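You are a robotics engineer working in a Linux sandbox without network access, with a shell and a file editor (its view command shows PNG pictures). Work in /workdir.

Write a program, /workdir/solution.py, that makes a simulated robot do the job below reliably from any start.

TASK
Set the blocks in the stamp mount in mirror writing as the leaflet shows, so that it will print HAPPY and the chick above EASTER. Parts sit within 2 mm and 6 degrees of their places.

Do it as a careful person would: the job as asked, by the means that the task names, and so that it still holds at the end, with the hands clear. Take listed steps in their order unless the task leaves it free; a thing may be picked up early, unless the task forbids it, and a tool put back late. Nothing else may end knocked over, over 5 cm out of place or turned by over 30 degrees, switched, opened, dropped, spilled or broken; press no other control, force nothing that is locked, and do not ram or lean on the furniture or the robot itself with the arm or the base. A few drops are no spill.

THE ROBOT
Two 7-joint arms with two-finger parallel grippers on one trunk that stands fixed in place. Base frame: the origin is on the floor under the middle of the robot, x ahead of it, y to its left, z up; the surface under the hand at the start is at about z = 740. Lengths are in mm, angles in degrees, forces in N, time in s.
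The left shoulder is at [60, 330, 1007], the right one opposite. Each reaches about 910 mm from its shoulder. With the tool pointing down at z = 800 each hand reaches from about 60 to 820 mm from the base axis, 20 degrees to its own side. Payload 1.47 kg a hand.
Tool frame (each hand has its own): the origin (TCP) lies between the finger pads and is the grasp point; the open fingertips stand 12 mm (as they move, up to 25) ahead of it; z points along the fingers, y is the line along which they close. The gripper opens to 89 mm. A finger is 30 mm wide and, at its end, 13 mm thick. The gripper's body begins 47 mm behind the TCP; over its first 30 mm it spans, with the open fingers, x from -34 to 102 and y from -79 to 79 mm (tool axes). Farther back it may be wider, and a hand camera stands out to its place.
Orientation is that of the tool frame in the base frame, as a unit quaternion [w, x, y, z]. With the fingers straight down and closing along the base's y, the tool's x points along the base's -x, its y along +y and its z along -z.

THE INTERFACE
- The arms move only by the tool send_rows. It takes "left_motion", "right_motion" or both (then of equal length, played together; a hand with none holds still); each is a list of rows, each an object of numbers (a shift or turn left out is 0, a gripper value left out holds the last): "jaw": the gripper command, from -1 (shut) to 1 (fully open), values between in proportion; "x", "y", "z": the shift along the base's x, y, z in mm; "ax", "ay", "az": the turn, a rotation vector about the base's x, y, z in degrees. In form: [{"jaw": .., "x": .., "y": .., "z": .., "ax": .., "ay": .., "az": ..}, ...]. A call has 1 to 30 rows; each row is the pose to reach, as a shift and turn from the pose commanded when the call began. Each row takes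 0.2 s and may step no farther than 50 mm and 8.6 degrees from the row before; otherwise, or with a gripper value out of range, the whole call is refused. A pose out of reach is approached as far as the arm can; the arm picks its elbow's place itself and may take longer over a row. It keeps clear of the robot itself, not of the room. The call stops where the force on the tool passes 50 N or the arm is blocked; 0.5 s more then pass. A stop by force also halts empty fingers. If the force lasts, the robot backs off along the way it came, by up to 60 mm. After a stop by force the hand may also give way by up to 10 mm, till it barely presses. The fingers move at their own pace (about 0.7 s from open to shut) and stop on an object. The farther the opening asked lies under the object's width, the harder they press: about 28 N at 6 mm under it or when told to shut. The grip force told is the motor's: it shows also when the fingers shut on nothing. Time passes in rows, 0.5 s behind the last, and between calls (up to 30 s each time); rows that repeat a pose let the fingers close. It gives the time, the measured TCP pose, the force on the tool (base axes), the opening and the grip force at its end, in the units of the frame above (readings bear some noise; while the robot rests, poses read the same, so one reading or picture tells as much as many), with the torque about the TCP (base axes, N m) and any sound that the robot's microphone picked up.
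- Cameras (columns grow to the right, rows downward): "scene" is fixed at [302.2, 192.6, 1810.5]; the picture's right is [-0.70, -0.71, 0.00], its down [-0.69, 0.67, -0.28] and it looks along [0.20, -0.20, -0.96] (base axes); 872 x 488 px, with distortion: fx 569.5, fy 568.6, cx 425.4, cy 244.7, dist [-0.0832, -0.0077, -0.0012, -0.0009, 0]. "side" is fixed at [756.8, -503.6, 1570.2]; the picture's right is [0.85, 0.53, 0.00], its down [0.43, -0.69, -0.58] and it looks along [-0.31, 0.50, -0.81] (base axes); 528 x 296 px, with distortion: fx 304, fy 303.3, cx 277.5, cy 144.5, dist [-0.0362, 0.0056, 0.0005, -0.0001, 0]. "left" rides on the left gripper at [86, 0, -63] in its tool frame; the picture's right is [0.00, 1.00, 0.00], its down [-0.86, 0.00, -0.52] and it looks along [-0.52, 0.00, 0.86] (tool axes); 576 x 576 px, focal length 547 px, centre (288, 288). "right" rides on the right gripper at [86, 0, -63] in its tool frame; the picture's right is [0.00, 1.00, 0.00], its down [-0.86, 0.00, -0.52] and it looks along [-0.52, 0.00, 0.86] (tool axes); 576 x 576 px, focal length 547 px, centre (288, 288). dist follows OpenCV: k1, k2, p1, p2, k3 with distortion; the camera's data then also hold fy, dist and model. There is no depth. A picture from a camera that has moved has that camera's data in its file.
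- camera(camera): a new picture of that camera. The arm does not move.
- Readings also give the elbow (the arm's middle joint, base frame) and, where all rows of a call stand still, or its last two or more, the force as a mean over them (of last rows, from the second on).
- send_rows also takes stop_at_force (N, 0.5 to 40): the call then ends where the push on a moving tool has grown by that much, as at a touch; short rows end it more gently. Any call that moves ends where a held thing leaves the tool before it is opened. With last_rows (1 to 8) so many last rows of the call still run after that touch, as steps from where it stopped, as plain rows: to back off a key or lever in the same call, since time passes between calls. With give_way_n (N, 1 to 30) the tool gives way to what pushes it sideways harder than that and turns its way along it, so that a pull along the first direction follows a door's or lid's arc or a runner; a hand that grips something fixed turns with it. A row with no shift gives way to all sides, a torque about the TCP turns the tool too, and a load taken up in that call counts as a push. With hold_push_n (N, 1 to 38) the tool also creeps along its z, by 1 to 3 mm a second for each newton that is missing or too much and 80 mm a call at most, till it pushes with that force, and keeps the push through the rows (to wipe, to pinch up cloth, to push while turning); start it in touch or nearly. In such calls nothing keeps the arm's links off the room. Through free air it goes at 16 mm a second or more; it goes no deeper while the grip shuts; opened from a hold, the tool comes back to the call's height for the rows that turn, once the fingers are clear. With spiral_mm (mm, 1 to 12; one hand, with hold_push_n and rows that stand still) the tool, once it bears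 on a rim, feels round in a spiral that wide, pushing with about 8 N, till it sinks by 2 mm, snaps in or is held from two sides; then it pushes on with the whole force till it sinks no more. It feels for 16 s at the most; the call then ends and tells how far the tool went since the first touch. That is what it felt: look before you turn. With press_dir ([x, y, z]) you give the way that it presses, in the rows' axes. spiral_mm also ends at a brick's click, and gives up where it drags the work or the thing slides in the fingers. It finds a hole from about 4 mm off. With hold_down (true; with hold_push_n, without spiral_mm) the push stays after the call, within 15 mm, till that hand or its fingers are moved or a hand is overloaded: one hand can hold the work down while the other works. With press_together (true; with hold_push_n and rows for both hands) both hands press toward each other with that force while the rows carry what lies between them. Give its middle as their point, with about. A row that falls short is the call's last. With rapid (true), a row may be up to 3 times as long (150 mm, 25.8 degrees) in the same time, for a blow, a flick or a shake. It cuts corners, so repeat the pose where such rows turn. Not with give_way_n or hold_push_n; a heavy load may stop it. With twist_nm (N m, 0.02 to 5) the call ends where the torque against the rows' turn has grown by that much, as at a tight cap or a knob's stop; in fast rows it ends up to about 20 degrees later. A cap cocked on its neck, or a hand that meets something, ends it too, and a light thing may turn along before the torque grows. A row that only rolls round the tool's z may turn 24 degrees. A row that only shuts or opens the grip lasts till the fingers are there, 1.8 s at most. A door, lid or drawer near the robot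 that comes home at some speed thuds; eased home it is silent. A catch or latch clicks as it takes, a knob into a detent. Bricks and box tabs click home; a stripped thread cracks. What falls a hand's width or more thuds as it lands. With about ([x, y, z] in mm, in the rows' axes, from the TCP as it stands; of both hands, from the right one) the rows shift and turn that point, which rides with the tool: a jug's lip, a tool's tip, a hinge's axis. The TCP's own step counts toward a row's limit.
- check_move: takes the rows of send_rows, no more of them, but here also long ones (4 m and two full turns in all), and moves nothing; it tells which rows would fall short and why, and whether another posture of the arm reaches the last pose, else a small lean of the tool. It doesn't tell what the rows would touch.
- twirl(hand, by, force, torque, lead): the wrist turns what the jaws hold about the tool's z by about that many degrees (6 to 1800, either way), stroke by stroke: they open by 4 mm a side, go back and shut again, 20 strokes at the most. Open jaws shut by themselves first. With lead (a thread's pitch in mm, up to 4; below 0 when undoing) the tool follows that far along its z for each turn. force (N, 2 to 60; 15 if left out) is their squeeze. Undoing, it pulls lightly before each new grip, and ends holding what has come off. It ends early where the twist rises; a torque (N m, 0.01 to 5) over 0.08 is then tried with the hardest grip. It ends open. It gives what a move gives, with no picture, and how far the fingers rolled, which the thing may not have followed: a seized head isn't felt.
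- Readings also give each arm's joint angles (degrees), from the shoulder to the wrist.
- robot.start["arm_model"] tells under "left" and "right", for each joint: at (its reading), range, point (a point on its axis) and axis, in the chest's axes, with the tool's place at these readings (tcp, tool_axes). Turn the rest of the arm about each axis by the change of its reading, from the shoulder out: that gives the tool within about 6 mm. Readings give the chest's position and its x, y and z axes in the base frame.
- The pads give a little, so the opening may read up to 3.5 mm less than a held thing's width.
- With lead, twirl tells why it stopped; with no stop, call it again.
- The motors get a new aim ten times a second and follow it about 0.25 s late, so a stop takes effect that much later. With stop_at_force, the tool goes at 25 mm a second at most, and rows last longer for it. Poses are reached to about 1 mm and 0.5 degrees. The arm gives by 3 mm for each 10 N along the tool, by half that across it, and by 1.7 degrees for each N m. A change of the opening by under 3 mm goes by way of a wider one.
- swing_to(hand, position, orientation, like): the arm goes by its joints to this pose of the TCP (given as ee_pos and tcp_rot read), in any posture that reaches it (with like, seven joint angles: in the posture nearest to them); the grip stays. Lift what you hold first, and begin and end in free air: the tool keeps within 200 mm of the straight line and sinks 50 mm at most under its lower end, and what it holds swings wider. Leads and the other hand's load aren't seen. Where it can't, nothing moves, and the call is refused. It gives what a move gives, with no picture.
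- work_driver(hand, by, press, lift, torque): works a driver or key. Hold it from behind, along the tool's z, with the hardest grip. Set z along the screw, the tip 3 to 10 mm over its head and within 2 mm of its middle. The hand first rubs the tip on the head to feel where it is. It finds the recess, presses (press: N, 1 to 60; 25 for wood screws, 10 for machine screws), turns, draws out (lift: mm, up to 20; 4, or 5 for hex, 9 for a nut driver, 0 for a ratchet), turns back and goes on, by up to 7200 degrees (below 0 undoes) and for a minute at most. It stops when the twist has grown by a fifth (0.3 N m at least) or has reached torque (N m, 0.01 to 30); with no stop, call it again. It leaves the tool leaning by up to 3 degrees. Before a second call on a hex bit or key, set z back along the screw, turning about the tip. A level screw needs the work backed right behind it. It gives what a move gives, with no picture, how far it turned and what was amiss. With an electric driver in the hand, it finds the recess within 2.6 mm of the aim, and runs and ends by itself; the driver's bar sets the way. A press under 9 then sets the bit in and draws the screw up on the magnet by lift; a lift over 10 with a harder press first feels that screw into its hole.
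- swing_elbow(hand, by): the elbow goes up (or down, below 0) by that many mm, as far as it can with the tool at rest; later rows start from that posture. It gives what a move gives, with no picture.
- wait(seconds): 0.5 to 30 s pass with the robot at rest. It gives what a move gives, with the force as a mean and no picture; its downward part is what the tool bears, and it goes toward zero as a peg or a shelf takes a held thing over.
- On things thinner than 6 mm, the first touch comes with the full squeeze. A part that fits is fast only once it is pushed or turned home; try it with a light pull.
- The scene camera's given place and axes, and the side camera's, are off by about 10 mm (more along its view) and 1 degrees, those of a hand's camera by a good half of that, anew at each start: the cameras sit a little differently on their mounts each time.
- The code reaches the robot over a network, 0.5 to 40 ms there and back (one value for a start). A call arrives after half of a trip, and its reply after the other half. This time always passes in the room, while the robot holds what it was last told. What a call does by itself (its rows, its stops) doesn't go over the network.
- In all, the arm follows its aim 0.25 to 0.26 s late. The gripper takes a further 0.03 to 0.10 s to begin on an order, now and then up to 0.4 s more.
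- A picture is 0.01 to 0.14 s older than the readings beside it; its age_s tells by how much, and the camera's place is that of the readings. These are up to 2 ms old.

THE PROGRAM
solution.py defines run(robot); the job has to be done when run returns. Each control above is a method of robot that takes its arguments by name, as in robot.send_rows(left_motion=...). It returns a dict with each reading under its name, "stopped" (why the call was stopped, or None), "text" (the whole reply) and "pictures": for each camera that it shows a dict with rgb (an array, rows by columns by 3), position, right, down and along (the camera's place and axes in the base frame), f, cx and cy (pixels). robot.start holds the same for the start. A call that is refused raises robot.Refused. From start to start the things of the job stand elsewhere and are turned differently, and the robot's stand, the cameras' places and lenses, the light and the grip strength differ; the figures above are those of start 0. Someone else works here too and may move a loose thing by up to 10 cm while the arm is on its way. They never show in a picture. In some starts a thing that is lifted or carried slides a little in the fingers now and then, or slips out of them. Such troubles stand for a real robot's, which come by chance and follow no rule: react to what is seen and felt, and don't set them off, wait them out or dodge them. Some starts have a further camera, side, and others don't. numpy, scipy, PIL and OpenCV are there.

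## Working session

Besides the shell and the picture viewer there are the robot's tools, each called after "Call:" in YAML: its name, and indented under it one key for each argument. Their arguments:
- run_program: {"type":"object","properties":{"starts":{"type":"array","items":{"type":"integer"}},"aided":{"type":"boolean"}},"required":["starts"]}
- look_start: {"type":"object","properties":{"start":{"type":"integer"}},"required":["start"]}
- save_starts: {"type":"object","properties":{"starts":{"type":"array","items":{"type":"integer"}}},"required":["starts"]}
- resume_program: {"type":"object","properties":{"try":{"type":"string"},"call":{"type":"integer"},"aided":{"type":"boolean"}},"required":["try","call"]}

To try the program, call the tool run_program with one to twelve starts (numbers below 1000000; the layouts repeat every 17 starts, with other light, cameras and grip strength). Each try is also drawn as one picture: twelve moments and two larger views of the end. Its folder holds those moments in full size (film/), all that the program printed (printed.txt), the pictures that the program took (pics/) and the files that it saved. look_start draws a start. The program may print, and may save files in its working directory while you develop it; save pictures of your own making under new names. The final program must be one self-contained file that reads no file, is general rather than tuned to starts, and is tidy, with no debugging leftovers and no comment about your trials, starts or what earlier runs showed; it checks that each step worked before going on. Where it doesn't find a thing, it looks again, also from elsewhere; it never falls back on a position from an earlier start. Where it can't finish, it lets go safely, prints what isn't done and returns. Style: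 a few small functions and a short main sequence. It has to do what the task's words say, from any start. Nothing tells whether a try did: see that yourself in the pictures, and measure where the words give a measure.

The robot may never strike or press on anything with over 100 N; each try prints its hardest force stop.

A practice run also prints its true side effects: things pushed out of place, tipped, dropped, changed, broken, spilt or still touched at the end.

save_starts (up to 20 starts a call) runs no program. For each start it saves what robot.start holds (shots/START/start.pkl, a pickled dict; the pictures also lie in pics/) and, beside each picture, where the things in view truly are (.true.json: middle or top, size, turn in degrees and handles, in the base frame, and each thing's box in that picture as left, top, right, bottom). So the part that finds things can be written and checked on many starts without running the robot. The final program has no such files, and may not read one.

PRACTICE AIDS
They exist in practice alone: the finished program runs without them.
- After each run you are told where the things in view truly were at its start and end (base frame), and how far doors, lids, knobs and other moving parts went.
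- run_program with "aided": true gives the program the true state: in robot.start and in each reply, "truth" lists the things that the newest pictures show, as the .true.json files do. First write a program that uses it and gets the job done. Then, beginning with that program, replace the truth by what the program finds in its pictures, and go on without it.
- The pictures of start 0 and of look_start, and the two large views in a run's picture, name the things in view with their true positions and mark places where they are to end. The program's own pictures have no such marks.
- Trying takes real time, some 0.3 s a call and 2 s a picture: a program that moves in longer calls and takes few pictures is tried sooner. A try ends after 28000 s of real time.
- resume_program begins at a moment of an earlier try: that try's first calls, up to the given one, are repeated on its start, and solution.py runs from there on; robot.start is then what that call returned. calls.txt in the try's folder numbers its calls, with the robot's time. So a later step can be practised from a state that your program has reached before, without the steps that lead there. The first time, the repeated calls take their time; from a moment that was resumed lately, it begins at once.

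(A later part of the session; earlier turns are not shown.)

```bash
cd /workdir && cat mk.sh && wc -l src/*.py && cat src/a_head.py src/b_vision.py
```

```text
cat src/[a-z]_*.py > dev/sol.py
if [ "$1" = final ]; then grep -v '#D$' dev/sol.py > solution.py
elif [ "$1" = chaos ]; then (cat dev/sol.py; echo "CAP = 2400"; echo "CHAOS, CHAOS_SEED = ${2:-0.7}, ${3:-0}"; cat dev/chaos.py dev/hooks.py) > solution.py
else cat dev/sol.py dev/hooks.py > solution.py; fi
python3 -m py_compile solution.py
  125 src/a_head.py
  572 src/b_vision.py
  192 src/c_arm.py
  204 src/d_scene.py
  101 src/e_plan.py
  388 src/f_job.py
 1582 total
"""Set the letter blocks in the stamp mount, in mirror writing and in the leaflet's order.

Lengths are in mm and angles in degrees. A pose is a 4x4 matrix. A block's frame lies in its
middle, with z out of its face and y towards the head of its letter. The mount's frame lies on its
top, amid the pockets, with x away from the red stripe.
"""
import contextlib
import functools
import itertools
from collections import Counter, namedtuple

import cv2
import numpy as np
from scipy.ndimage import gaussian_filter, uniform_filter
from scipy.optimize import least_squares
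from scipy.spatial.transform import Rotation

TEXT = "HAPPY*EASTER"  # the star stands for the chick
SAME_WHEN_TURNED = "HS"

BLOCK = np.array([10.5, 13.5, 15.0])  # half sizes, without the raised letter
BODY_TOP, ROUNDING = 13.1, 0.6  # of the coloured body
PLATE = np.array([9.8, 12.87, 14.65])  # the white face: half sizes and height
W, H = 6.22, 9.25  # half sizes of a letter's centre lines
BOWL = [(W, -H), (W, H), (-2.45, H), (-5.6, 7.4), (-W, 4.35), (-5.6, 0.95), (-2.45, -1), (W, -1)]
HOOK = [(-5.95, 6.6), (-3.15, H), (3.15, H), (5.95, 6.55), (5.95, 3.3), (3.25, 1), (0, 0)]
STROKES = {
    "H": [[(-W, -H), (-W, H)], [(W, -H), (W, H)], [(-W, 0), (W, 0)]],
    "A": [[(-W, -H), (0, H), (W, -H)], [(-4, -3.35), (4, -3.35)]],
    "P": [BOWL],
    "Y": [[(-W, H), (0, -0.35), (W, H)], [(0, -0.35), (0, -H)]],
    "E": [[(-W, H), (W, H), (W, -H), (-W, -H)], [(W, 0), (-3.75, 0)]],
    "S": [HOOK, [(-x, -y) for x, y in HOOK]],
    "T": [[(-6, H), (6, H)], [(0, H), (0, -H)]],
    "R": [BOWL, [(-0.6, -1), (-W, -H)]],
    "*": [[(-1.35, -7.1), (-1.35, -9.55)], [(3, -7.1), (3, -9.55)]],
}
STROKE_RADIUS = 1.27
HUES = {  # log(red / green) and log(blue / green) of the blocks' bodies, less those of the mount
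    "H": (-0.64, 0.67), "A": (0.32, 0.47), "P": (-0.73, -0.48), "Y": (0.42, -0.55), "*": (0.03, -1.06),
    "E": (0.22, 0.86), "S": (-1.01, 0.24), "T": (0.95, 0.11), "R": (0.26, -0.12),
    "wood": (0.03, -0.01), "white": (-0.15, 0.25),
}
CHICK_OVALS = [((-2.5, 6.4), (3.95, 3.95)), ((0.7, -1.95), (6.8, 5.3))]
CHICK_TIPS = [[(-9.4, 6.6), (-5.9, 7.85), (-5.9, 5.3)], [(9.1, 2.95), (5.1, 1.75), (6.4, -0.3)]]

POCKETS = [np.array([x, 27.0 * (k - 2.5), 0.0]) for x in (26.0, -26.0) for k in range(6)]
POCKET = np.array([14.0, 11.0, 13.0])  # half length, half width, depth
STRIPE = (np.array([-53.45, 0.0, 0.0]), np.array([4.0, 85.0]))  # middle, half sizes
MOUNT = (np.array([-1.0, 0.0, -19.0]), np.array([60.0, 95.0, 19.0]))
STOPS = (np.array([-1.0, 0.0, -33.0]), np.array([70.0, 105.0, 5.0]))
BOARD = (np.array([29.0, 0.0, -42.0]), np.array([170.0, 420.0, 4.0]))
TABLE = (np.array([0.0, 0.0, -96.0]), np.array([2000.0, 2000.0, 50.0]))
BOARD_LEVEL, TABLE_LEVEL = -38.0, -46.0  # in the mount's frame
TABLE_Z = 740.0
LEAFLET_LEAN = 25.0
CLOSE = 300.0  # from within this distance, a picture tells whether a block is in its pocket

VERBOSE = False  #D
TRIES, STEPS = 12, 90  # how often one pocket is tried, and after how many steps all stops

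CAMERA_AT = np.array([86.1, 0.0, -63.3])  # in the tool frame
CAMERA_AXES = np.array([[0, -0.8559, -0.5171], [1, 0, 0], [0, -0.5171, 0.8559]])


# ---------------------------------------------------------------- geometry

def shift(x=0.0, y=0.0, z=0.0):
    pose = np.eye(4)
    pose[:3, 3] = x, y, z
    return pose


def turn(x=0.0, y=0.0, z=0.0):
    pose = np.eye(4)
    pose[:3, :3] = cv2.Rodrigues(np.radians([x, y, z], dtype=float))[0]
    return pose


def nudge(six):
    return shift(*six[:3]) @ turn(*six[3:6])


def make_pose(axes, place):
    pose = shift(*place)
    pose[:3, :3] = Rotation.from_matrix(axes).as_matrix()
    return pose


def inverse(pose):
    return np.linalg.inv(pose)


def apply(pose, points):
    return points @ pose[:3, :3].T + pose[:3, 3]


def turn_between(a, b):
    """The rotation vector, in base axes, that turns pose a into pose b."""
    return Rotation.from_matrix(b[:3, :3] @ a[:3, :3].T).as_rotvec(degrees=True)


def between(a, b, share):
    return make_pose((turn(*share * turn_between(a, b)) @ a)[:3, :3], (a + share * (b - a))[:3, 3])


def distance(a, b):
    return np.linalg.norm(a[:3, 3] - b[:3, 3])


def angle(a, b):
    return np.linalg.norm(turn_between(a, b))


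def heading(vector):
    return np.degrees(np.arctan2(vector[1], vector[0]))


def tilt(pose):
    return np.degrees(np.arccos(np.clip(pose[2, 2], -1, 1)))


def unit(vectors):
    return vectors / (np.linalg.norm(vectors, axis=-1, keepdims=True) + 1e-9)


# ---------------------------------------------------------------- pictures and outlines

class View:
    """A hand camera's picture and the pose from which it was taken."""

    def __init__(self, picture, tcp, gap, error, cast):
        axes = np.array([picture[k] for k in ("right", "down", "along")]).T
        self.tool = make_pose(axes @ CAMERA_AXES.T, tcp)
        self.hand = [(self.tool @ pose, half) for pose, half in hand_boxes(gap)]
        self.rgb = cv2.GaussianBlur(picture["rgb"].astype(np.float32), (0, 0), 0.6)
        self.centre = np.array([picture["cx"], picture["cy"]]) - 0.5
        self.given_f, self.cast = picture["f"], cast
        self.correct(error)

    def correct(self, error):
        """Allow for the camera's shift, turn and focal length error (per cent)."""
        self.pose = self.tool @ make_pose(CAMERA_AXES, CAMERA_AT) @ nudge(error)
        self.place = self.pose[:3, 3]
        self.f = self.given_f * (1 + error[6] / 100)

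    def project(self, points):
        local = (points - self.place) @ self.pose[:3, :3]
        return self.f * local[..., :2] / np.maximum(local[..., 2:], 1.0) + self.centre

    def rays(self, pixels):
        local = np.c_[(pixels - self.centre) / self.f, np.ones(len(pixels))]
        return local @ self.pose[:3, :3].T

    def on_level(self, pixels, z):
        rays = self.rays(pixels)
        return self.place + rays * (z - self.place[2]) / np.minimum(rays[:, 2:], -0.05)

    def holds(self, pixels, margin):
        size = np.array(self.rgb.shape[1::-1])
        return np.all((pixels > margin) & (pixels < size - 1 - margin), axis=-1)

    def sees(self, points, boxes):
        """Which points are not hidden behind any of the boxes."""
        free = np.ones(len(points), bool)
        for pose, half in boxes:
            eye, ends = apply(inverse(pose), self.place), apply(inverse(pose), points)
            a, b = ((side * half - eye) / (ends - eye + 1e-9) for side in (-1, 1))
            enters, leaves = np.minimum(a, b).max(axis=1), np.maximum(a, b).min(axis=1)
            free &= (enters > leaves) | (enters < 0) | (enters > 1)
        return free

    def colours(self, pixels):
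        if not len(pixels):
            return np.zeros((*pixels.shape[:-1], 3))
        table = pixels.reshape(len(pixels), -1, 2).astype(np.float32)
        found = cv2.remap(self.rgb, table, None, cv2.INTER_LINEAR, borderMode=cv2.BORDER_REPLICATE)
        return found.reshape(*pixels.shape[:-1], 3)

    def hues(self, colours):
        return np.log((colours[..., ::2] + 4) / (colours[..., 1:2] + 4)) - self.cast

    def has_white(self, colours):
        """Whether a good part of these colours is much less yellow than wood."""
        return np.mean(self.hues(colours) @ [-1, 1] > 0.2) > 0.2


ANY_CHANGE, BRIGHTER, WHITER, LESS_WHITE = range(4)


def rectangle(middle, half, step, kind):
    """Outline rows: a point, the way along the edge, the way out, and what changes on the way out."""
    rows = []
    for axis, side in itertools.product((0, 1), (-1, 1)):
        out, along = side * np.eye(3)[axis], np.eye(3)[1 - axis]
        reach = half[1 - axis] - 1.5
        for t in np.linspace(-reach, reach, int(2 * reach / step) + 2):
            rows.append(np.r_[middle + out * half[axis] + along * t, along, out, kind])
    return np.array(rows)


def find_edges(view, pose, outline, span):
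    """The picture's edges within span pixels of an outline: model points, pixels, normals."""
    points = apply(pose, outline[:, :3])
    at = view.project(points)
    along = unit(view.project(points + outline[:, 3:6] @ pose[:3, :3].T * 0.1) - at)
    out = view.project(points + outline[:, 6:9] @ pose[:3, :3].T * 0.1) - at
    normals = along[:, ::-1] * [1, -1]
    normals *= np.where(np.sum(normals * out, axis=1) < 0, -1, 1)[:, None]
    steps = np.arange(-span - 1, span + 1.01, 0.5)
    line = at[:, None] + normals[:, None] * steps[:, None]
    profile = sum(view.colours(line + along[:, None] * t) for t in (-1, 0, 1)) / 3
    change = profile[:, 2:] - profile[:, :-2]
    whiteness = 1.5 * profile.min(axis=2) - profile.max(axis=2)
    whitening = whiteness[:, 2:] - whiteness[:, :-2]
    kinds = [np.linalg.norm(change, axis=2) / 1.7, change[..., 1:].mean(axis=2), whitening, -whitening]
    strength, steps = np.choose(outline[:, 9:].astype(int), kinds), steps[1:-1]
    peak = (strength[:, 1:-1] >= strength[:, :-2]) & (strength[:, 1:-1] > strength[:, 2:])
    rank = strength[:, 1:-1] * peak / (1 + (steps[1:-1] / span) ** 2)
    best, rows = rank.argmax(axis=1) + 1, np.arange(len(at))
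    before, top, after = (strength[rows, best + k] for k in (-1, 0, 1))
    offset = steps[best] + 0.25 * (after - before) / np.maximum(2 * top - before - after, 1e-6)
    good = (rank.max(axis=1) > 2.0) & view.holds(at, 4)
    return outline[good, :3], (at + normals * offset[:, None])[good], normals[good]


def edge_errors(view, pose, edges):
    points, pixels, normals = edges
    return np.sum((view.project(apply(pose, points)) - pixels) * normals, axis=1)


def fit_pose(view, pose, outline, spans, spread):
    """Move a pose till its outline lies on the picture's edges. The spread says how far each of
    its six freedoms is expected to be off. Gives the pose and the share of edges that agree."""
    six, spread = np.zeros(6), np.asarray(spread, float)
    for span in spans:
        now = pose @ nudge(six)
        edges = find_edges(view, now, outline(view, now), span)
        for _ in range(4):
            errors = edge_errors(view, pose @ nudge(six), edges)
            slope = np.stack([edge_errors(view, pose @ nudge(six + d), edges) - errors
                              for d in 0.01 * np.eye(6)], axis=1) / 0.01
            weighted = slope.T / (1 + (errors / (0.25 * span)) ** 2)
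            six = six - np.linalg.solve(weighted @ slope + np.diag(spread ** -2),
                                        weighted @ errors + six / spread ** 2)
    pose = pose @ nudge(six)
    rows = outline(view, pose)
    visible = view.holds(view.project(apply(pose, rows[:, :3])), 4).sum()
    return pose, np.sum(abs(edge_errors(view, pose, edges)) < 1.0) / max(visible, 20)


# ---------------------------------------------------------------- finding the blocks

def draw_face(letter, scale=20):
    """The face of a block, true where it is red; rows run against y."""
    def pixels(points):
        return np.round((np.array(points) * [1, -1] + [10, 13]) * scale - 0.5).astype(np.int32)

    face = np.zeros((26 * scale, 20 * scale), np.uint8)
    cv2.polylines(face, [pixels(s) for s in STROKES[letter]], False, 1, int(2 * STROKE_RADIUS * scale))
    if letter == "*":
        for middle, half in CHICK_OVALS:
            size = [int(h * scale) for h in half]
            cv2.ellipse(face, pixels(middle).tolist(), size, 0, 0, 360, 1, -1)
        cv2.fillPoly(face, [pixels(t) for t in CHICK_TIPS], 1)
    return face


def letter_rods(letter, scale=20):
    """Outline rows along the cores of a letter's round strokes."""
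    height = PLATE[2] + (0.7 if letter == "*" else 0.35)
    rows = []
    for contour in cv2.findContours(draw_face(letter), cv2.RETR_LIST, cv2.CHAIN_APPROX_NONE)[0]:
        line = ((contour[:, 0] + 0.5) / scale - [10, 13]) * [1, -1]
        ahead, behind = unit(np.roll(line, -12, 0) - line), unit(line - np.roll(line, 12, 0))
        for point, a, b in list(zip(line, ahead, behind))[::24]:
            if a @ b > 0.85:
                x, y = unit(a + b)
                rows.append([*point - STROKE_RADIUS * np.array([y, -x]), height, x, y, 0, y, -x, 0, WHITER])
    return np.array(rows)


def standardise(rows):
    rows = rows - rows.mean(axis=-1, keepdims=True)
    return rows / (np.linalg.norm(rows, axis=-1, keepdims=True) + 1e-6)


def face_pattern(letter):
    small = cv2.resize(1.0 - draw_face(letter), (20, 26), interpolation=cv2.INTER_AREA)
    return standardise(cv2.GaussianBlur(small, (0, 0), 0.7)[1:-1, 1:-1].ravel())


LETTERS = list(STROKES)
PATTERNS = np.array([face_pattern(k) for k in LETTERS])
FACE_GRID = np.array([[x, y, PLATE[2] + 0.5] for y in np.arange(11.5, -12, -1)
                      for x in np.arange(-8.5, 9)])
FACE_CORNERS = PLATE * [[-1, 1, 1], [1, 1, 1], [1, -1, 1], [-1, -1, 1]]
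LETTER_RODS = {k: letter_rods(k) for k in LETTERS}
PLATE_OUTLINE = rectangle(PLATE * [0, 0, 1], PLATE, 1.5, LESS_WHITE)
BODY_RODS = np.array([
    np.r_[sides * (BLOCK - ROUNDING) + t * (sides == 0), sides == 0, sides, ANY_CHANGE]
    for sides in map(np.array, itertools.product((-1, 0, 1), (-1, 0, 1), (-1, 0)))
    if np.count_nonzero(sides) == 2
    for t in np.linspace(-0.82, 0.82, 18) * BLOCK[sides == 0]])


def rod_outline(rods, eye, radius):
    """Rows on the cores of round edges, moved out to where the eye sees their outline."""
    out = unit(np.cross(rods[:, 3:6], rods[:, :3] - eye))
    out *= np.sign(np.sum(out * rods[:, 6:9], axis=1))[:, None]
    return np.c_[rods[:, :3] + radius * out, rods[:, 3:6], out, rods[:, 9]]


def block_outline(letter, boxes=()):
    """What shows of a block: its letter, the face's rim, and its body where no box hides it."""
    def outline(view, pose):
        eye = apply(inverse(pose), view.place)
        facing = (BODY_RODS[:, 6:9] * eye - BLOCK) / np.linalg.norm(eye)
        body = BODY_RODS[(np.sum(facing > 0, axis=1) == 1) & (facing.max(axis=1) > 0.15)]
        body = body[view.sees(apply(pose, body[:, :3]), boxes)]
        plate = PLATE_OUTLINE.copy()
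        plate[np.sum((eye - plate[:, :3]) * plate[:, 6:9], axis=1) > 0, 2] = BODY_TOP
        return np.r_[rod_outline(LETTER_RODS[letter], eye, STROKE_RADIUS - 0.05), plate,
                     rod_outline(body, eye, ROUNDING - 0.08)]
    return outline


def likeness(view, pose, letter):
    """How well the picture shows this letter, red on white, on a block at this pose."""
    colours = view.colours(view.project(apply(pose, FACE_GRID)))
    pattern = PATTERNS[LETTERS.index(letter)]
    ink, ground = (np.median(colours[part], axis=0) + 1 for part in (pattern < -0.04, pattern > 0.02))
< truncated lines 346-428 >
...block_outline(letter, boxes)
    support, pose = fit_block(view, outline, corners)
    for _ in range(2):
        if 0.45 < support < 0.97 and likeness(view, pose, letter) > 0.75:
            again = fit_block(view, outline, view.project(apply(pose, FACE_CORNERS)))
            support, pose = max((support, pose), again, key=lambda fit: fit[0])
    real = (support > 0.7 and likeness(view, pose, letter) > 0.75 and faces(view, pose, 20)
            and view.sees(apply(pose, FACE_GRID[::9]), boxes).mean() > 0.7)
    print("      fit", letter, round(support, 2), pose[:3, 3], round(tilt(pose)), real) if VERBOSE else None  #D
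    return pose if real and -15 < pose[2, 3] - TABLE_Z < 120 else None


def find_blocks(view, wanted, boxes):
    """Letter and pose of each block whose face shows; wanted(letter, pixel) leaves some out."""
    readings = [read_quad(view, quad) for quad in white_quads(view)]
    found, tried = [], []
    for _, letter, corners in sorted((r for r in readings if r[0] > 0.55), key=lambda r: -r[0]):
        middle, size = corners.mean(axis=0), np.linalg.norm(corners[0] - corners[2])
        before = [read for read, at in tried if np.linalg.norm(middle - at) < 0.3 * size]
        if "done" in before or before.count(letter) >= 3 or len(before) >= 6:
            continue
        if wanted(letter, middle):
            pose = confirm_block(view, letter, corners, boxes)
            if pose is None:
                tried.append((letter, middle))
                continue
            found.append((letter, pose))
        tried.append(("done", middle))
    return found


def likest_pose(view, letter, pose, shifts, yaws):
    """Among small shifts and turns of a pose, the one at which the letter shows best, if it does."""
    guesses = [shift(x, y) @ pose @ turn(z=yaw) for x, y, yaw in itertools.product(shifts, shifts, yaws)]
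    guess = max(guesses, key=lambda guess: likeness(view, guess, letter))
    return guess if likeness(view, guess, letter) > 0.6 else None


def track_block(view, letter, pose, boxes):
    """The pose of a block that is expected near this one, whatever lies behind it; or None."""
    guess = likest_pose(view, letter, pose, np.arange(-7.2, 7.3, 1.2), (-7, 0, 7))
    if guess is not None:
        return confirm_block(view, letter, view.project(apply(guess, FACE_CORNERS)), boxes)
    return None


def shows_seated(view, letter, seat, boxes):
    """Whether the picture shows this letter on a block that sits level and at full depth."""
    guess = likest_pose(view, letter, seat, (-1.2, 0, 1.2), (0,)) if faces(view, seat, 30) else None
    if guess is None:
        return False
    pose, support = fit_pose(view, guess, block_outline(letter, boxes), (3, 2, 1.5), [1, 1, 0.1, 0.2, 0.2, 1])
    print("      seated", letter, round(support, 2), (pose - seat)[:3, 3], round(angle(pose, seat), 1), round(likeness(view, pose, letter), 2))  #D
    return (support > 0.65 and likeness(view, pose, letter) > 0.75
            and distance(pose, seat) < 2 and angle(pose, seat) < 5)


def fit_held_block(view, letter, hold):
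    """The pose of the block between the fingers, in the tool's frame. Its depth and lean are
    better known from the grasp than from the picture, unless it has clearly slid."""
    outline, fits = block_outline(letter), []
    for lean in (0, -12, 12, -25, 25):
        guesses = [view.tool @ shift(x, 0, abs(x) / 2) @ shift(*hold[:3, 3]) @ turn(y=lean)
                   @ make_pose(hold[:3, :3], (0, 0, 0)) for x in np.arange(-9, 9.1, 0.75)]
        guess = max(guesses, key=lambda pose: likeness(view, pose, letter))
        fits.append(fit_pose(view, guess, outline, (8, 5, 3, 2, 1.5), [4, 1, 4, 0.5, 6, 0.5]))
    pose, support = max(fits, key=lambda fit: fit[1])
    seen = inverse(view.tool) @ pose
    print("   free", seen[:3, 3], (seen - hold)[:3, 3], turn_between(hold, seen), round(support, 2))  #D
    if abs(seen[2, 3] - hold[2, 3]) < 1.6 and angle(seen, hold) < 3.5:
        way = seen[:3, 3] - CAMERA_AT
        guess = make_pose(hold[:3, :3], seen[:3, 3] + way * (hold[2, 3] - seen[2, 3]) / way[2])
        pose, _ = fit_pose(view, view.tool @ guess, outline, (4, 3), [2, 1, 0.01, 0.01, 0.01, 0.5])
    return inverse(view.tool) @ pose, support


# ---------------------------------------------------------------- finding a block by its colour

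def grid(*axes):
    return np.stack(np.meshgrid(*axes, indexing="ij"), axis=-1)


def hue_names(view, colours):
    """For each colour, the letter of the block that it is likest, or "wood" or "white"."""
    gaps = np.linalg.norm(view.hues(colours)[..., None, :] - list(HUES.values()), axis=-1)
    return np.array(list(HUES))[gaps.argmin(axis=-1)]


def colour_votes(view, letter, points, obstacles):
    """1 where a point shows in this block's colour, -1 in another, 0 if hidden or on a face."""
    pixels, votes = view.project(points), np.zeros(len(points))
    seen = view.holds(pixels, 1)
    seen[seen] = view.sees(points[seen], obstacles + view.hand)
    columns, rows = np.round(pixels[seen]).astype(int).T
    names = hue_names(view, view.rgb[rows, columns])
    votes[seen] = np.where(names == letter, 1, np.where(np.isin(names, ("white", "T")), 0, -1))
    return votes


def occupancy(views, letter, places, obstacles):
    """For a grid of places, how likely each is to lie inside a block of this colour."""
    votes = np.array([colour_votes(view, letter, places.reshape(-1, 3), obstacles) for view in views])
    share = (np.sum(votes > 0, axis=0) + 0.3) / (np.sum(votes != 0, axis=0) + 0.6)
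    return share.reshape(places.shape[:-1]) ** 2


def loop(corners):
    """Points all round a quadrangle."""
    corners = np.array(corners, float)
    return np.concatenate([np.linspace(a, b, 4, endpoint=False) for a, b in zip(corners, np.roll(corners, -1, 0))])


def block_skin():
    """The outlines, anticlockwise from outside, of a block's five coloured sides, its face, and the face's four rims."""
    x, y = BLOCK[:2] - 0.15
    low, high, top = ([(a * x, b * y, z) for a, b in ((1, 1), (-1, 1), (-1, -1), (1, -1))]
                      for z in (-BLOCK[2], BODY_TOP, PLATE[2]))
    walls, rims = ([[a[k - 1], a[k], b[k], b[k - 1]] for k in range(4)] for a, b in ((low, high), (high, top)))
    return np.array([loop(corners) for corners in [low[::-1], *walls, top, *rims]])


SKIN = block_skin()
TURNS = [make_pose(axes, (0, 0, 0)) for axes in Rotation.create_group("O").as_matrix()]


class Patch:
    """The part of a picture round a point, ready to tell how well a block would match it."""

    def __init__(self, view, letter, point, obstacles):
        self.view, reach = view, np.linalg.norm(point - view.place)
        self.scale = view.f / reach / 2  # pixels of the picture to one of the patch, which is 0.5 mm
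        self.corner = view.project(point) - 90 * self.scale
        pixels = self.corner + grid(np.arange(180), np.arange(180))[..., ::-1] * self.scale
        ahead = view.place + unit(view.rays(pixels.reshape(-1, 2))) * (reach - 10)
        seen = view.holds(pixels, 1) & view.sees(ahead, obstacles + view.hand).reshape(180, 180)
        names = hue_names(view, view.colours(pixels))
        body = np.where(names == letter, 1.0, -1.0)
        face = np.where(names == "white", 1.0, np.where(names == letter, -1.0, 0.0))
        self.sums = [np.cumsum(gaussian_filter(votes * seen, 1), axis=1, dtype=np.float32) for votes in (body, face, 1.0)]

    def match(self, skins):
        """For each skin, the area that shows as it should less that which does not, and the whole area."""
        at = ((self.view.project(skins) - self.corner) / self.scale).astype(np.float32)
        rise = (np.roll(at[..., 1], 1, -1) - np.roll(at[..., 1], -1, -1)) / 2
        front = np.sum(at[..., 0] * rise, axis=-1) > 0
        body, face, area = (
            np.sum(cv2.remap(sums, at[:, part].reshape(len(at), -1, 2), None, cv2.INTER_LINEAR,
                             borderMode=cv2.BORDER_REPLICATE).reshape(rise[:, part].shape)
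                   * rise[:, part] * front[:, part, None], axis=(1, 2))
            for sums, part in zip(self.sums, (slice(5), slice(5, None), slice(None))))
        return body + face, area


def match_body(patches, turns, places):
    skins = np.einsum("nij,skj->nski", turns.as_matrix(), SKIN, optimize=True) + places[:, None, None]
    return np.sum([patch.match(skins.astype(np.float32)) for patch in patches], axis=0)


def climb(patches, poses, spreads, random):
    """The best match that is reached by jiggling each of these poses, ever less; and its pose."""
    turns, places = Rotation.from_matrix(np.array(poses)[:, :3, :3]), np.array(poses)[:, :3, 3]
    parents = np.repeat(np.arange(len(poses)), 40)
    for spread in spreads:
        steps = random.normal(0, spread, (len(parents), 6))
        scores, _ = match_body(patches, Rotation.from_rotvec(steps[:, 3:] / 12) * turns[parents],
                               places[parents] + steps[:, :3])
        best = np.argsort(-scores.reshape(len(poses), -1), axis=1)[:, :5, None]
        steps = np.take_along_axis(steps.reshape(len(poses), -1, 6), best, axis=1).mean(axis=1)
        turns, places = Rotation.from_rotvec(steps[:, 3:] / 12) * turns, places + steps[:, :3]
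    scores, areas = match_body(patches, turns, places)
    k = scores.argmax()
    print("      climb", np.sort(scores)[::-1][:8] / areas[k]) if VERBOSE else None  #D
    return scores[k] / max(areas[k], 1), make_pose(turns[k].as_matrix(), places[k])


def fit_body(views, letter, point, obstacles):
    """The pose near a point in which a block best covers what shows its colour, after how well it does."""
    patches = [Patch(view, letter, point, obstacles) for view in views if view.holds(view.project(point), -30)]
    if len(patches) < 3:
        return 0.0, None
    random = np.random.default_rng(0)
    _, pose = climb(patches, [shift(*point) @ turn(*random.uniform(-90, 90, 3)) for _ in range(16)],
                    np.geomspace(5, 1, 10), random)
    return climb(patches, [pose @ other for other in TURNS], np.geomspace(2, 0.3, 10), random)


# ---------------------------------------------------------------- finding the mount

POCKET_OUTLINES = [rectangle(p, POCKET, 4, BRIGHTER) for p in POCKETS]
STRIPE_OUTLINE = rectangle(*STRIPE, 4, BRIGHTER)
MOUNT_OUTLINE = np.concatenate(POCKET_OUTLINES + [STRIPE_OUTLINE])
RIM_OUTLINE = rectangle(MOUNT[0] * [1, 1, 0], MOUNT[1], 4, ANY_CHANGE)
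RIM_OUTLINE = RIM_OUTLINE[np.any(abs(RIM_OUTLINE[:, :2]) < MOUNT[1][:2] - 12, axis=1)]


def stripe_guesses(view, z):
    """Poses of the mount that would explain a long red stripe in the picture."""
    redness = view.rgb[..., 0] / (view.rgb[..., 1] + 10)
    for level in (1.9, 1.55, 2.3):
        mask = (redness > level).astype(np.uint8)
        for contour in cv2.findContours(mask, cv2.RETR_LIST, cv2.CHAIN_APPROX_SIMPLE)[0]:
            flat = view.on_level(contour[:, 0], z)[:, :2].astype(np.float32)
            middle, size, way = cv2.minAreaRect(flat)
            if 150 < max(size) < 190 and 4 < min(size) < 14:
                for half_turn in (0, 180):
                    yaw = way + half_turn + (90 if size[0] > size[1] else 0)
                    guess = shift(*middle, z) @ turn(z=yaw) @ shift(*-STRIPE[0])
                    closer = (1 - 2 * STRIPE[1][1] / max(size)) * (view.place - [*middle, z])
                    yield shift(*closer) @ guess


def find_mount(view, outline):
    """The mount's pose, if its stripe and enough of the given outline show in the picture."""
    for guess in stripe_guesses(view, TABLE_Z - TABLE_LEVEL):
        scale = view.f / np.linalg.norm(guess[:3, 3] - view.place)
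        pose, support = fit_pose(view, guess, lambda *_: outline, (3 * scale, 1.5 * scale, 2, 1.5),
                                 [10, 10, 10, 0.3, 0.3, 3])
        if support > 0.6:
            return pose
    return None


def colour_cast(views, mount):
    """The hue in which a camera shows the mount's wood."""
    points = apply(mount, grid([-6.0, 0, 6], np.arange(-85.0, 86, 5), [0]).reshape(-1, 3))
    pixels = [view.project(points) for view in views]
    return np.median(np.concatenate([view.hues(view.colours(at[view.holds(at, 3)])) + view.cast
                                     for view, at in zip(views, pixels)]), axis=0)


def calibrate(sightings):
    """For each camera a list of (view, pose of the mount in it): gives the cameras' errors and the
    mount's pose that agree best with all of them, and the misfit in pixels. Corrects the views."""
    edges = [[(view, find_edges(view, pose, MOUNT_OUTLINE, 1.5)) for view, pose in own] for own in sightings]
    start = sightings[0][0][1]
    spread = np.array([50, 50, 50, 2, 2, 5] + [8, 8, 8, 1, 1, 1, 0.5] * len(sightings))

    def errors(guess):
        parts, pose = [guess / spread], start @ nudge(guess[:6])
        for own, error in zip(edges, guess[6:].reshape(-1, 7)):
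            for view, found in own:
                view.correct(error)
                parts.append(edge_errors(view, pose, found))
        return np.concatenate(parts)

    rough = least_squares(errors, np.zeros(len(spread))).x
    best = least_squares(errors, rough, loss="soft_l1", f_scale=0.5).x
    return best[6:].reshape(-1, 7), start @ nudge(best[:6]), np.median(abs(errors(best)))


# ---------------------------------------------------------------- finding the leaflet

def paper_foot(view, mount):
    """Points, in the mount's frame, where white paper first shows on the table beyond the board."""
    xs, ys = np.meshgrid(np.arange(150.0, 400, 2), np.arange(-500.0, 500, 5))
    grid = np.stack([xs, ys, np.full_like(xs, TABLE_LEVEL)], axis=-1)
    pixels = view.project(apply(mount, grid))
    colours = view.colours(pixels)
    wood = np.median(colours[:, :20, 2] / (colours[:, :20, 0] + 1))
    white = (colours[..., 2] > (wood + 0.2) * colours[..., 0]) & (colours.min(axis=2) > 75)
    inside = view.holds(pixels, 2)
    begins = inside[:, :-3] & ~white[:, :-3] & inside[:, 3:]
    begins &= white[:, 1:-2] & white[:, 2:-1] & white[:, 3:]
    rows = np.flatnonzero(begins.any(axis=1))
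    return grid[rows, begins[rows].argmax(axis=1)]


def leaflet_box(points):
    """The leaning leaflet as a box in the mount's frame, from the longest line in its foot points."""
    best = (15, None)
    for yaw in np.arange(-30, 30.5, 1.0):
        local = apply(turn(z=-yaw), points)
        for x in np.unique(np.round(local[:, 0])):
            near = local[abs(local[:, 0] - x) < 2.5, 1]
            if len(near) > best[0]:
                low, high = np.percentile(near, [3, 97])
                best = (len(near), (yaw, x, (low + high) / 2, max((high - low) / 2 + 20, 215)))
    if best[1] is None:
        return None
    yaw, x, y, half_width = best[1]
    pose = turn(z=yaw) @ shift(x, y, TABLE_LEVEL) @ turn(y=LEAFLET_LEAN) @ shift(40, 0, 150)
    return pose, np.array([40, half_width, 170])
```

```bash
cd /workdir && cat src/c_arm.py src/d_scene.py
```

```text
# ---------------------------------------------------------------- the arms

class Trouble(Exception):
    """A step did not work as planned; the scene has to be looked at again."""


def tool_down(yaw, lean=0.0):
    """Fingers down; at yaw 0 the camera is on the robot's side, and a lean raises it."""
    return turn(z=yaw) @ turn(y=180 + lean)


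def tool_yaw(pose):
    return heading(pose[:3, 1]) - 90


def finger_length(gap):
    """How far the fingertips stand ahead of the TCP."""
    return np.interp(gap, [0, 18, 27, 36, 44, 67, 89], [24.3, 25.3, 25.1, 24.7, 23.8, 19.4, 12])


@functools.lru_cache
def hand_boxes(gap):
    """The gripper's body, the wrist, the camera, the fingers and their links: (pose, half sizes)."""
    tip = finger_length(gap)
    boxes = [([0, 0, -70], [34, 79, 28]), ([-10, 0, -175], [52, 55, 105]), ([86, 0, -66], [17, 15, 19])]
    for side in (-1, 1):
        boxes.append(([0, side * (gap / 2 + 6.5), tip - 19], [15, 6.5, 19]))
        boxes.append(([0, side * (gap / 2 + 17), tip - 54], [15, 17, 16]))
    return [(shift(*middle), np.array(half, float)) for middle, half in boxes]


def clearance(pose, boxes, obstacles):
    """The least gap between boxes that ride on a pose and the obstacles; below 0 they overlap."""
    if not obstacles:
        return np.inf
    a, a_half = (np.array(part) for part in zip(*boxes))
    b, b_half = (np.array(part) for part in zip(*obstacles))
    seen = np.linalg.inv(pose @ a)[:, None] @ b
    axes, place = seen[..., :3, :3], seen[..., :3, 3]
    along_a = abs(place) - a_half[:, None] - np.einsum("abij,bj->abi", abs(axes), b_half)
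    along_b = (abs(np.einsum("abi,abij->abj", place, axes)) - b_half
               - np.einsum("abij,ai->abj", abs(axes), a_half))
    return np.maximum(along_a.max(axis=2), along_b.max(axis=2)).min()


class Arm:
    def __init__(self, robot, side):
        self.robot, self.side = robot, side
        self.sign = 1 if side == "left" else -1
        self.shoulder = np.array(robot.start["chest position"]) + [60, 330 * self.sign, 0]
        self.camera_error, self.colour_cast = np.r_[np.zeros(6), 0.3], np.zeros(2)
        self.keep_off = []  # tall things that the hand must go round
        self.failed = []  # poses at which a step went wrong
        self.load = None
        self.read(robot.start)
        self.aim = self.pose  # the commanded pose, about which the measured one scatters

    def read(self, reply):
        w, x, y, z = reply[f"{self.side}_tcp_rot"]
        axes = Rotation.from_quat([x, y, z, w]).as_matrix()
        self.pose = make_pose(axes, reply[f"{self.side}_ee_pos"])
        self.gap = reply[f"{self.side}_finger_gap"]
        self.joints = np.array(reply[f"{self.side}_joint angles"])
        self.elbow = reply[f"{self.side}_elbow"]
        self.reply = reply  #D

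    def look(self):
        self.read(self.robot.wait(seconds=0.5))  # a move returns before the arm is quite at rest
        picture = self.robot.camera(camera=self.side)["pictures"][self.side]
        return View(picture, self.pose[:3, 3], self.gap, self.camera_error, self.colour_cast)

    def bearing(self, place):
        return heading(place - self.shoulder)

    def winding(self, pose):
        """The wrist's turn, 0 to 360; at either end the camera points at the shoulder."""
        return (tool_yaw(pose) - self.bearing(pose[:3, 3])) % 360

    def spare_reach(self, pose):
        along = pose[:3, 2]
        way = pose[:3, 3] - 247 * along - self.shoulder
        return 649 - np.linalg.norm(way - 76 * unit(way - along * (way @ along)))

    def can_reach(self, pose):
        return self.spare_reach(pose) > 8 and 12 < self.winding(pose) < 348

    def within_reach(self, pose):
        """The pose, drawn towards the shoulder as far as the arm's length and tall things demand."""
        way, boxes = unit((self.shoulder - pose[:3, 3]) * [1, 1, 0]), hand_boxes(70)
        for _ in range(100):
            if self.spare_reach(pose) > 12 and clearance(pose, boxes, self.keep_off) > 6:
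                break
            pose = shift(*3 * way) @ pose
        return pose

    def send(self, poses, gap=None, **options):
        """Play one row for each pose; gives the reason if the call was stopped."""
        steps = [np.r_[pose[:3, 3] - self.aim[:3, 3], turn_between(self.aim, pose)] for pose in poses]
        rows = [dict(zip(("x", "y", "z", "ax", "ay", "az"), map(float, step))) for step in steps]
        if gap is not None:
            rows[0]["jaw"] = float(np.clip(gap / 44.5 - 1, -1, 1))
        reply = self.robot.send_rows(**{f"{self.side}_motion": rows}, **options)
        self.read(reply)
        arrived = not reply["stopped"] and self.is_at(poses[-1], 4)
        self.aim = between(poses[-1], self.pose, 0.3) if arrived else self.pose
        if self.load and self.gap < self.load.grasp.width - 5:
            letter, self.load = self.load.letter, None
            raise Trouble(f"{letter} slipped out of the fingers")
        return reply["stopped"]

    def is_at(self, pose, tolerance):
        return distance(self.pose, pose) < tolerance and angle(self.pose, pose) < tolerance / 2

    def open_to(self, gap):
        self.send([self.aim] * 3, gap)

    def path_to(self, target, pace):
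        """Poses along the straight line to a target, turning the way that the wrist allows."""
        start = self.aim
        wound = self.winding(start)
        wound += 360 * np.round((180 + self.sign * self.joints[6] - wound) / 360)
        yaw = self.winding(target) - wound + self.bearing(target[:3, 3]) - self.bearing(start[:3, 3])
        unturned = make_pose((turn(z=-yaw) @ target)[:3, :3], target[:3, 3])
        count = int(max(distance(start, target) / pace, (abs(yaw) + angle(start, unturned)) / 7.5)) + 1
        path = [between(start, unturned, t) for t in np.arange(1, count + 1) / count]
        return [make_pose((turn(z=yaw * k / count) @ pose)[:3, :3], pose[:3, 3])
                for k, pose in enumerate(path, 1)]

    def follow(self, path, gap=None):
        for first in range(0, len(path), 22):
            part = path[first:first + 22]
            stopped = self.send(part, gap)
            if stopped or not self.is_at(part[-1], 8):
                self.failed.append(path[-1])
                raise Trouble(f"the {self.side} hand did not get to its goal: {stopped or 'fell short'}")

    def move(self, target, gap=None):
        """Go straight to a pose through free air."""
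        self.follow(self.path_to(target, 25), gap)

    def move_exactly(self, target):
        self.move(target)
        if distance(self.pose, target) > 1:
            self.aim = self.pose
            self.move(target)

    def feel(self, target, force=4):
        """Go slowly towards a pose till something is touched; gives the way that is left."""
        self.send(self.path_to(target, max(4, distance(self.aim, target) / 20)), stop_at_force=force)
        return distance(self.pose, target)

    def wiggle(self):
        """Press lightly and go round in small circles, so that a part on a hole's rim drops in."""
        rounds = zip(np.linspace(1.2, 2.2, 26), np.linspace(0, 4 * np.pi, 26))
        ways = [shift(r * np.cos(a), r * np.sin(a)) for r, a in rounds] + [shift(x) for x in (1, 0.3, -0.3, 0.1)]
        self.send([way @ self.aim for way in ways], hold_push_n=5)

    def rise(self, z):
        if self.pose[2, 3] < z - 4:
            self.move(self.within_reach(shift(z=z - self.aim[2, 3]) @ self.aim))

    def travel(self, target, z, gap=None):
        """Go to a pose without coming lower than z on the way there."""
        self.rise(z)
        above = shift(z=max(z - target[2, 3], 0)) @ target
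        self.follow([self.within_reach(pose) for pose in self.path_to(above, 30)], gap)
        self.raise_elbow()
        if distance(self.aim, target) > 3:
            self.move(target)

    def raise_elbow(self):
        """An elbow that has sunk towards the trunk would have the arm swerve to keep clear of it."""
        if self.sign * self.elbow[1] < 210:
            before = (self.joints, self.reply[self.side + "_elbow"], self.reply["t"])  #D
            self.read(self.robot.swing_elbow(hand=self.side, by=200))
            print("   elbow", before, self.joints, self.reply[self.side + "_elbow"], self.reply["t"], (self.pose - self.aim)[:3, 3], self.reply["stopped"])  #D

    def park(self):
        """Go up and aside, and take the plain posture with the elbow up."""
        home = shift(310, 450 * self.sign, TABLE_Z + 240) @ tool_down(100 * self.sign)
        if distance(self.pose, home) > 10:
            wound = np.clip(180 + self.sign * self.joints[6], 30, 330)
            self.travel(shift(*home[:3, 3]) @ tool_down(wound + self.bearing(home[:3, 3])), TABLE_Z + 160)
            x, y, z, w = Rotation.from_matrix(home[:3, :3]).as_quat()
            like = [-self.sign * self.bearing(home[:3, 3]), -45, 0, 150, 0, 75,
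                    self.sign * (self.winding(home) - 180)]
            with contextlib.suppress(self.robot.Refused):
                self.read(self.robot.swing_to(hand=self.side, position=home[:3, 3].tolist(),
                                              orientation=[w, x, y, z], like=list(map(float, like))))
                self.aim = self.pose


# ---------------------------------------------------------------- what is known of the scene

class Block:
    def __init__(self, letter, pose, reach):
        self.letter, self.pose, self.reach = letter, pose, reach  # reach: from how far it was seen


def block_box(pose):
    return pose @ shift(z=0.7), BLOCK + [0, 0, 0.7]


def lying_flat(pose):
    """The nearest pose with a side of the block level, and its middle's height over the ground."""
    axis = np.argmax(abs(pose[2, :3]))
    up = pose[:3, axis] * np.sign(pose[2, axis])
    flat = turn(*np.degrees(np.arccos(min(up[2], 1))) * unit(np.cross(up, [0, 0, 1]))) @ pose
    return make_pose(flat[:3, :3], pose[:3, 3]), height_of(flat)


def height_of(pose):
    """How high over the ground the middle of a block lies that is turned like this."""
    box, half = block_box(pose)
    return abs(pose[2, :3]) @ half - (box - pose)[2, 3]


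class Scene:
    def __init__(self):
        self.mount = None
        self.site = None  # where the mount lay at first, between its stops on the board
        self.leaflet = None
        self.filled = set()  # pockets seen to hold their block
        self.kept_empty = set()  # pockets whose blocks are in the way of a stray one
        self.loose = []  # the other blocks that have been seen
        self.lost_at = None  # where the latest block went missing
        self.surveyed = self.mount_astray = False

    def level(self, height):
        """The base z of a height in the mount's frame."""
        return self.mount[2, 3] + height

    def seats(self, k):
        """The poses in which a block sits rightly in pocket k."""
        seat = self.mount @ shift(*POCKETS[k]) @ shift(z=BLOCK[2] - POCKET[2])
        return [seat @ turn(z=yaw) for yaw in ((-90, 90) if TEXT[k] in SAME_WHEN_TURNED else (-90,))]

    def known_blocks(self, but=None):
        return ([(block.letter, block.pose) for block in self.loose if block is not but]
                + [(TEXT[k], self.seats(k)[0]) for k in self.filled])

    def missing(self):
        """The letters of the blocks whose place is not known."""
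        return list((Counter(TEXT) - Counter(letter for letter, _ in self.known_blocks())).elements())

    def block_boxes(self, but=None):
        return [block_box(pose) for _, pose in self.known_blocks(but)]

    def obstacles(self, but=None):
        ground = [(self.site @ shift(*middle), half) for middle, half in (TABLE, BOARD, STOPS)]
        return ground + self.mount_boxes()[:1] + self.block_boxes(but) + ([self.leaflet] if self.leaflet else [])

    def on_leaflet(self, view, pixels):
        """Whether a pixel shows the leaflet, clear of any block that stands before it."""
        if self.leaflet is None:
            return False
        pose, half = self.leaflet
        local = apply(inverse(pose), view.on_level(pixels, self.level(TABLE_LEVEL + 38)))[0]
        return local[0] > -half[0] and abs(local[1]) < 1.6 * half[1]

    def lies_on_mount(self, pose):
        place = apply(inverse(self.mount), pose[:3, 3])
        return np.all(abs(place - MOUNT[0])[:2] < MOUNT[1][:2] + 5)

    def strays(self):
        return [block for block in self.loose if self.lies_on_mount(block.pose)]

    def ground_under(self, pose, height):
        """The base z on which a block, with its middle so high over the ground, most likely lies."""
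        place = apply(inverse(self.site), pose[:3, 3])
        if self.lies_on_mount(pose):
            levels = [0.0, -POCKET[2]]
        elif np.all(abs(place - BOARD[0])[:2] < BOARD[1][:2] - 12):
            levels = [BOARD_LEVEL]
        else:
            levels = [BOARD_LEVEL, TABLE_LEVEL]
        return min(map(self.level, levels), key=lambda z: abs(z + height - pose[2, 3]))

    def rest_on_ground(self, view, pose):
        """Slide a block that lies flat along the line of sight, onto the level that must bear it."""
        reach = np.linalg.norm(pose[:3, 3] - view.place)
        flat, height = lying_flat(pose)
        z = self.ground_under(pose, height) + height
        if angle(pose, flat) > reach / 40 or abs(z - pose[2, 3]) > (reach / 70) ** 2:
            return pose
        face = view.project(apply(pose, PLATE[None] * [0, 0, 1]))
        to_face = flat[:3, 2] * PLATE[2]
        return make_pose(flat[:3, :3], view.on_level(face, z + to_face[2])[0] - to_face)

    def mount_boxes(self):
        """The mount and the blocks that are set in it."""
        return [(self.mount @ shift(*MOUNT[0]), MOUNT[1])] + [block_box(self.seats(k)[0]) for k in self.filled]

    def may_be_loose(self, view, letter, pixel):
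        """Whether a letter read at a pixel is neither on the leaflet nor on a block that is set."""
        for k in self.filled:
            face = view.project(apply(self.seats(k)[0], FACE_CORNERS))
            if letter == TEXT[k] and np.linalg.norm(face.mean(axis=0) - pixel) < 0.25 * np.ptp(face, axis=0).max():
                return False
        return not self.on_leaflet(view, pixel[None])

    def observe_pockets(self, view):
        """Note the pockets that a close picture shows to be rightly filled."""
        for k in set(range(len(TEXT))) - self.filled - self.kept_empty:
            seat = self.seats(k)[0]
            if distance(seat, view.pose) < CLOSE and shows_seated(view, TEXT[k], seat, self.mount_boxes()):
                self.loose = [block for block in self.loose if distance(block.pose, seat) > 19]
                self.filled.add(k)

    def observe(self, view):
        """Note the blocks in a picture; gives the loose ones among them."""
        self.observe_pockets(view)
        boxes, seen = self.mount_boxes(), []
        found = find_blocks(view, lambda letter, pixel: self.may_be_loose(view, letter, pixel), boxes)
        for block in self.loose:
            if (distance(block.pose, view.pose) < CLOSE and faces(view, block.pose, 25)
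                    and all(distance(block.pose, other) > 15 for _, other in found)):
                pose = track_block(view, block.letter, block.pose, boxes)
                found += [] if pose is None else [(block.letter, pose)]
        for letter, pose in found:
            pose = self.rest_on_ground(view, pose)
            seen.append(self.note(Block(letter, pose, distance(pose, view.pose)), seen))
        return [block for block in seen if block in self.loose]

    def colour_spot(self, views, letter, middle, half):
        """The place, within a rectangle, that looks most like a lump of this block's colour."""
        xs, ys = (np.arange(m - h, m + h, 7.0) for m, h in zip(middle, half))
        places = grid(xs, ys, self.level(np.arange(-38.0, 42, 7)))
        filled = occupancy(views, letter, places, self.obstacles())
        lump = uniform_filter(filled, 3) - uniform_filter(filled, (9, 9, 3))
        return places.reshape(-1, 3)[lump.argmax()]

    def observe_by_colour(self, views, letter, point):
        """Note a block near a point from its outline in several pictures, whichever way it lies."""
        middle = self.colour_spot(views, letter, point, (140, 140))
        score, pose = fit_body(views, letter, middle, self.mount_boxes()[:1] + self.block_boxes())
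        print("   by colour", letter, middle, round(score, 2), pose is not None and (pose[:3, 3], round(tilt(pose))))  #D
        if score > 0.4:
            flat, height = lying_flat(pose)
            flat[2, 3] = self.ground_under(pose, height) + height
            self.note(Block(letter, flat if angle(pose, flat) < 7 and distance(pose, flat) < 3 else pose, CLOSE / 2))

    def note(self, block, fresh=()):
        """Put a sighting in the place of older ones, unless a much closer one agrees with it."""
        for old in [b for b in self.loose if distance(b.pose, block.pose) < 19]:
            self.loose.remove(old)
            if (old.letter == block.letter and old.reach < 0.8 * block.reach
                    and distance(old.pose, block.pose) < 0.025 * block.reach):
                block = old
        self.loose.append(block)
        twins = [b for b in self.loose if b.letter == block.letter]
        if len(twins) + sum(TEXT[i] == block.letter for i in self.filled) > TEXT.count(block.letter):
            self.loose.remove(min(twins, key=lambda b: (b is block, b in fresh, distance(b.pose, block.pose))))
        return block

    def unseat(self, k):
        """Count the block in pocket k as loose again."""
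        self.filled.remove(k)
        self.loose.append(Block(TEXT[k], self.seats(k)[0], CLOSE))

    def toppled(self, point):
        """The blocks near a point that lie over, whose pose one picture does not tell well."""
        return [block for block in self.loose
                if tilt(block.pose) > 40 and np.linalg.norm(block.pose[:3, 3] - point) < 140]

    def lose(self, block):
        self.loose = [b for b in self.loose if b is not block]
        self.lost_at = block.pose[:3, 3]

    def mount_outline(self):
        pockets = [outline for k, outline in enumerate(POCKET_OUTLINES) if k not in self.filled]
        return np.concatenate(pockets + [STRIPE_OUTLINE, RIM_OUTLINE])

    def fit_mount(self, view, held=()):
        """The mount's pose as a close picture shows it between the blocks and the fingers."""
        boxes = [(pose, half + 2) for pose, half in [*held, *view.hand, *self.block_boxes()]]
        outline = self.mount_outline()
        outline = outline[view.sees(apply(self.mount, outline[:, :3]), boxes)]
        best = (None, 0.5)
        for x, y in sorted(itertools.product((0, -3, 3, -6, 6), repeat=2), key=np.linalg.norm):
            fit = fit_pose(view, self.mount @ shift(x, y), lambda *_: outline, (8, 4, 2, 1.5),
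                           [2, 2, 1, 0.01, 0.01, 0.5])
            best = max(best, fit, key=lambda fit: fit[1])
            if best[1] > 0.8:
                break
        print("   mount", None if best[0] is None else (best[0] - self.mount)[:3, 3], round(best[1], 2), None if best[0] is None else turn_between(self.mount, best[0]))  #D
        return best[0]

    def move_mount(self, pose):
        """Take over a new place of the mount, if one was found, keeping its height."""
        if pose is None:
            return
        yaw = heading(pose[:3, 0]) - heading(self.mount[:3, 0])
        self.mount = make_pose((turn(z=yaw) @ self.mount)[:3, :3], [*pose[:2, 3], self.mount[2, 3]])
```

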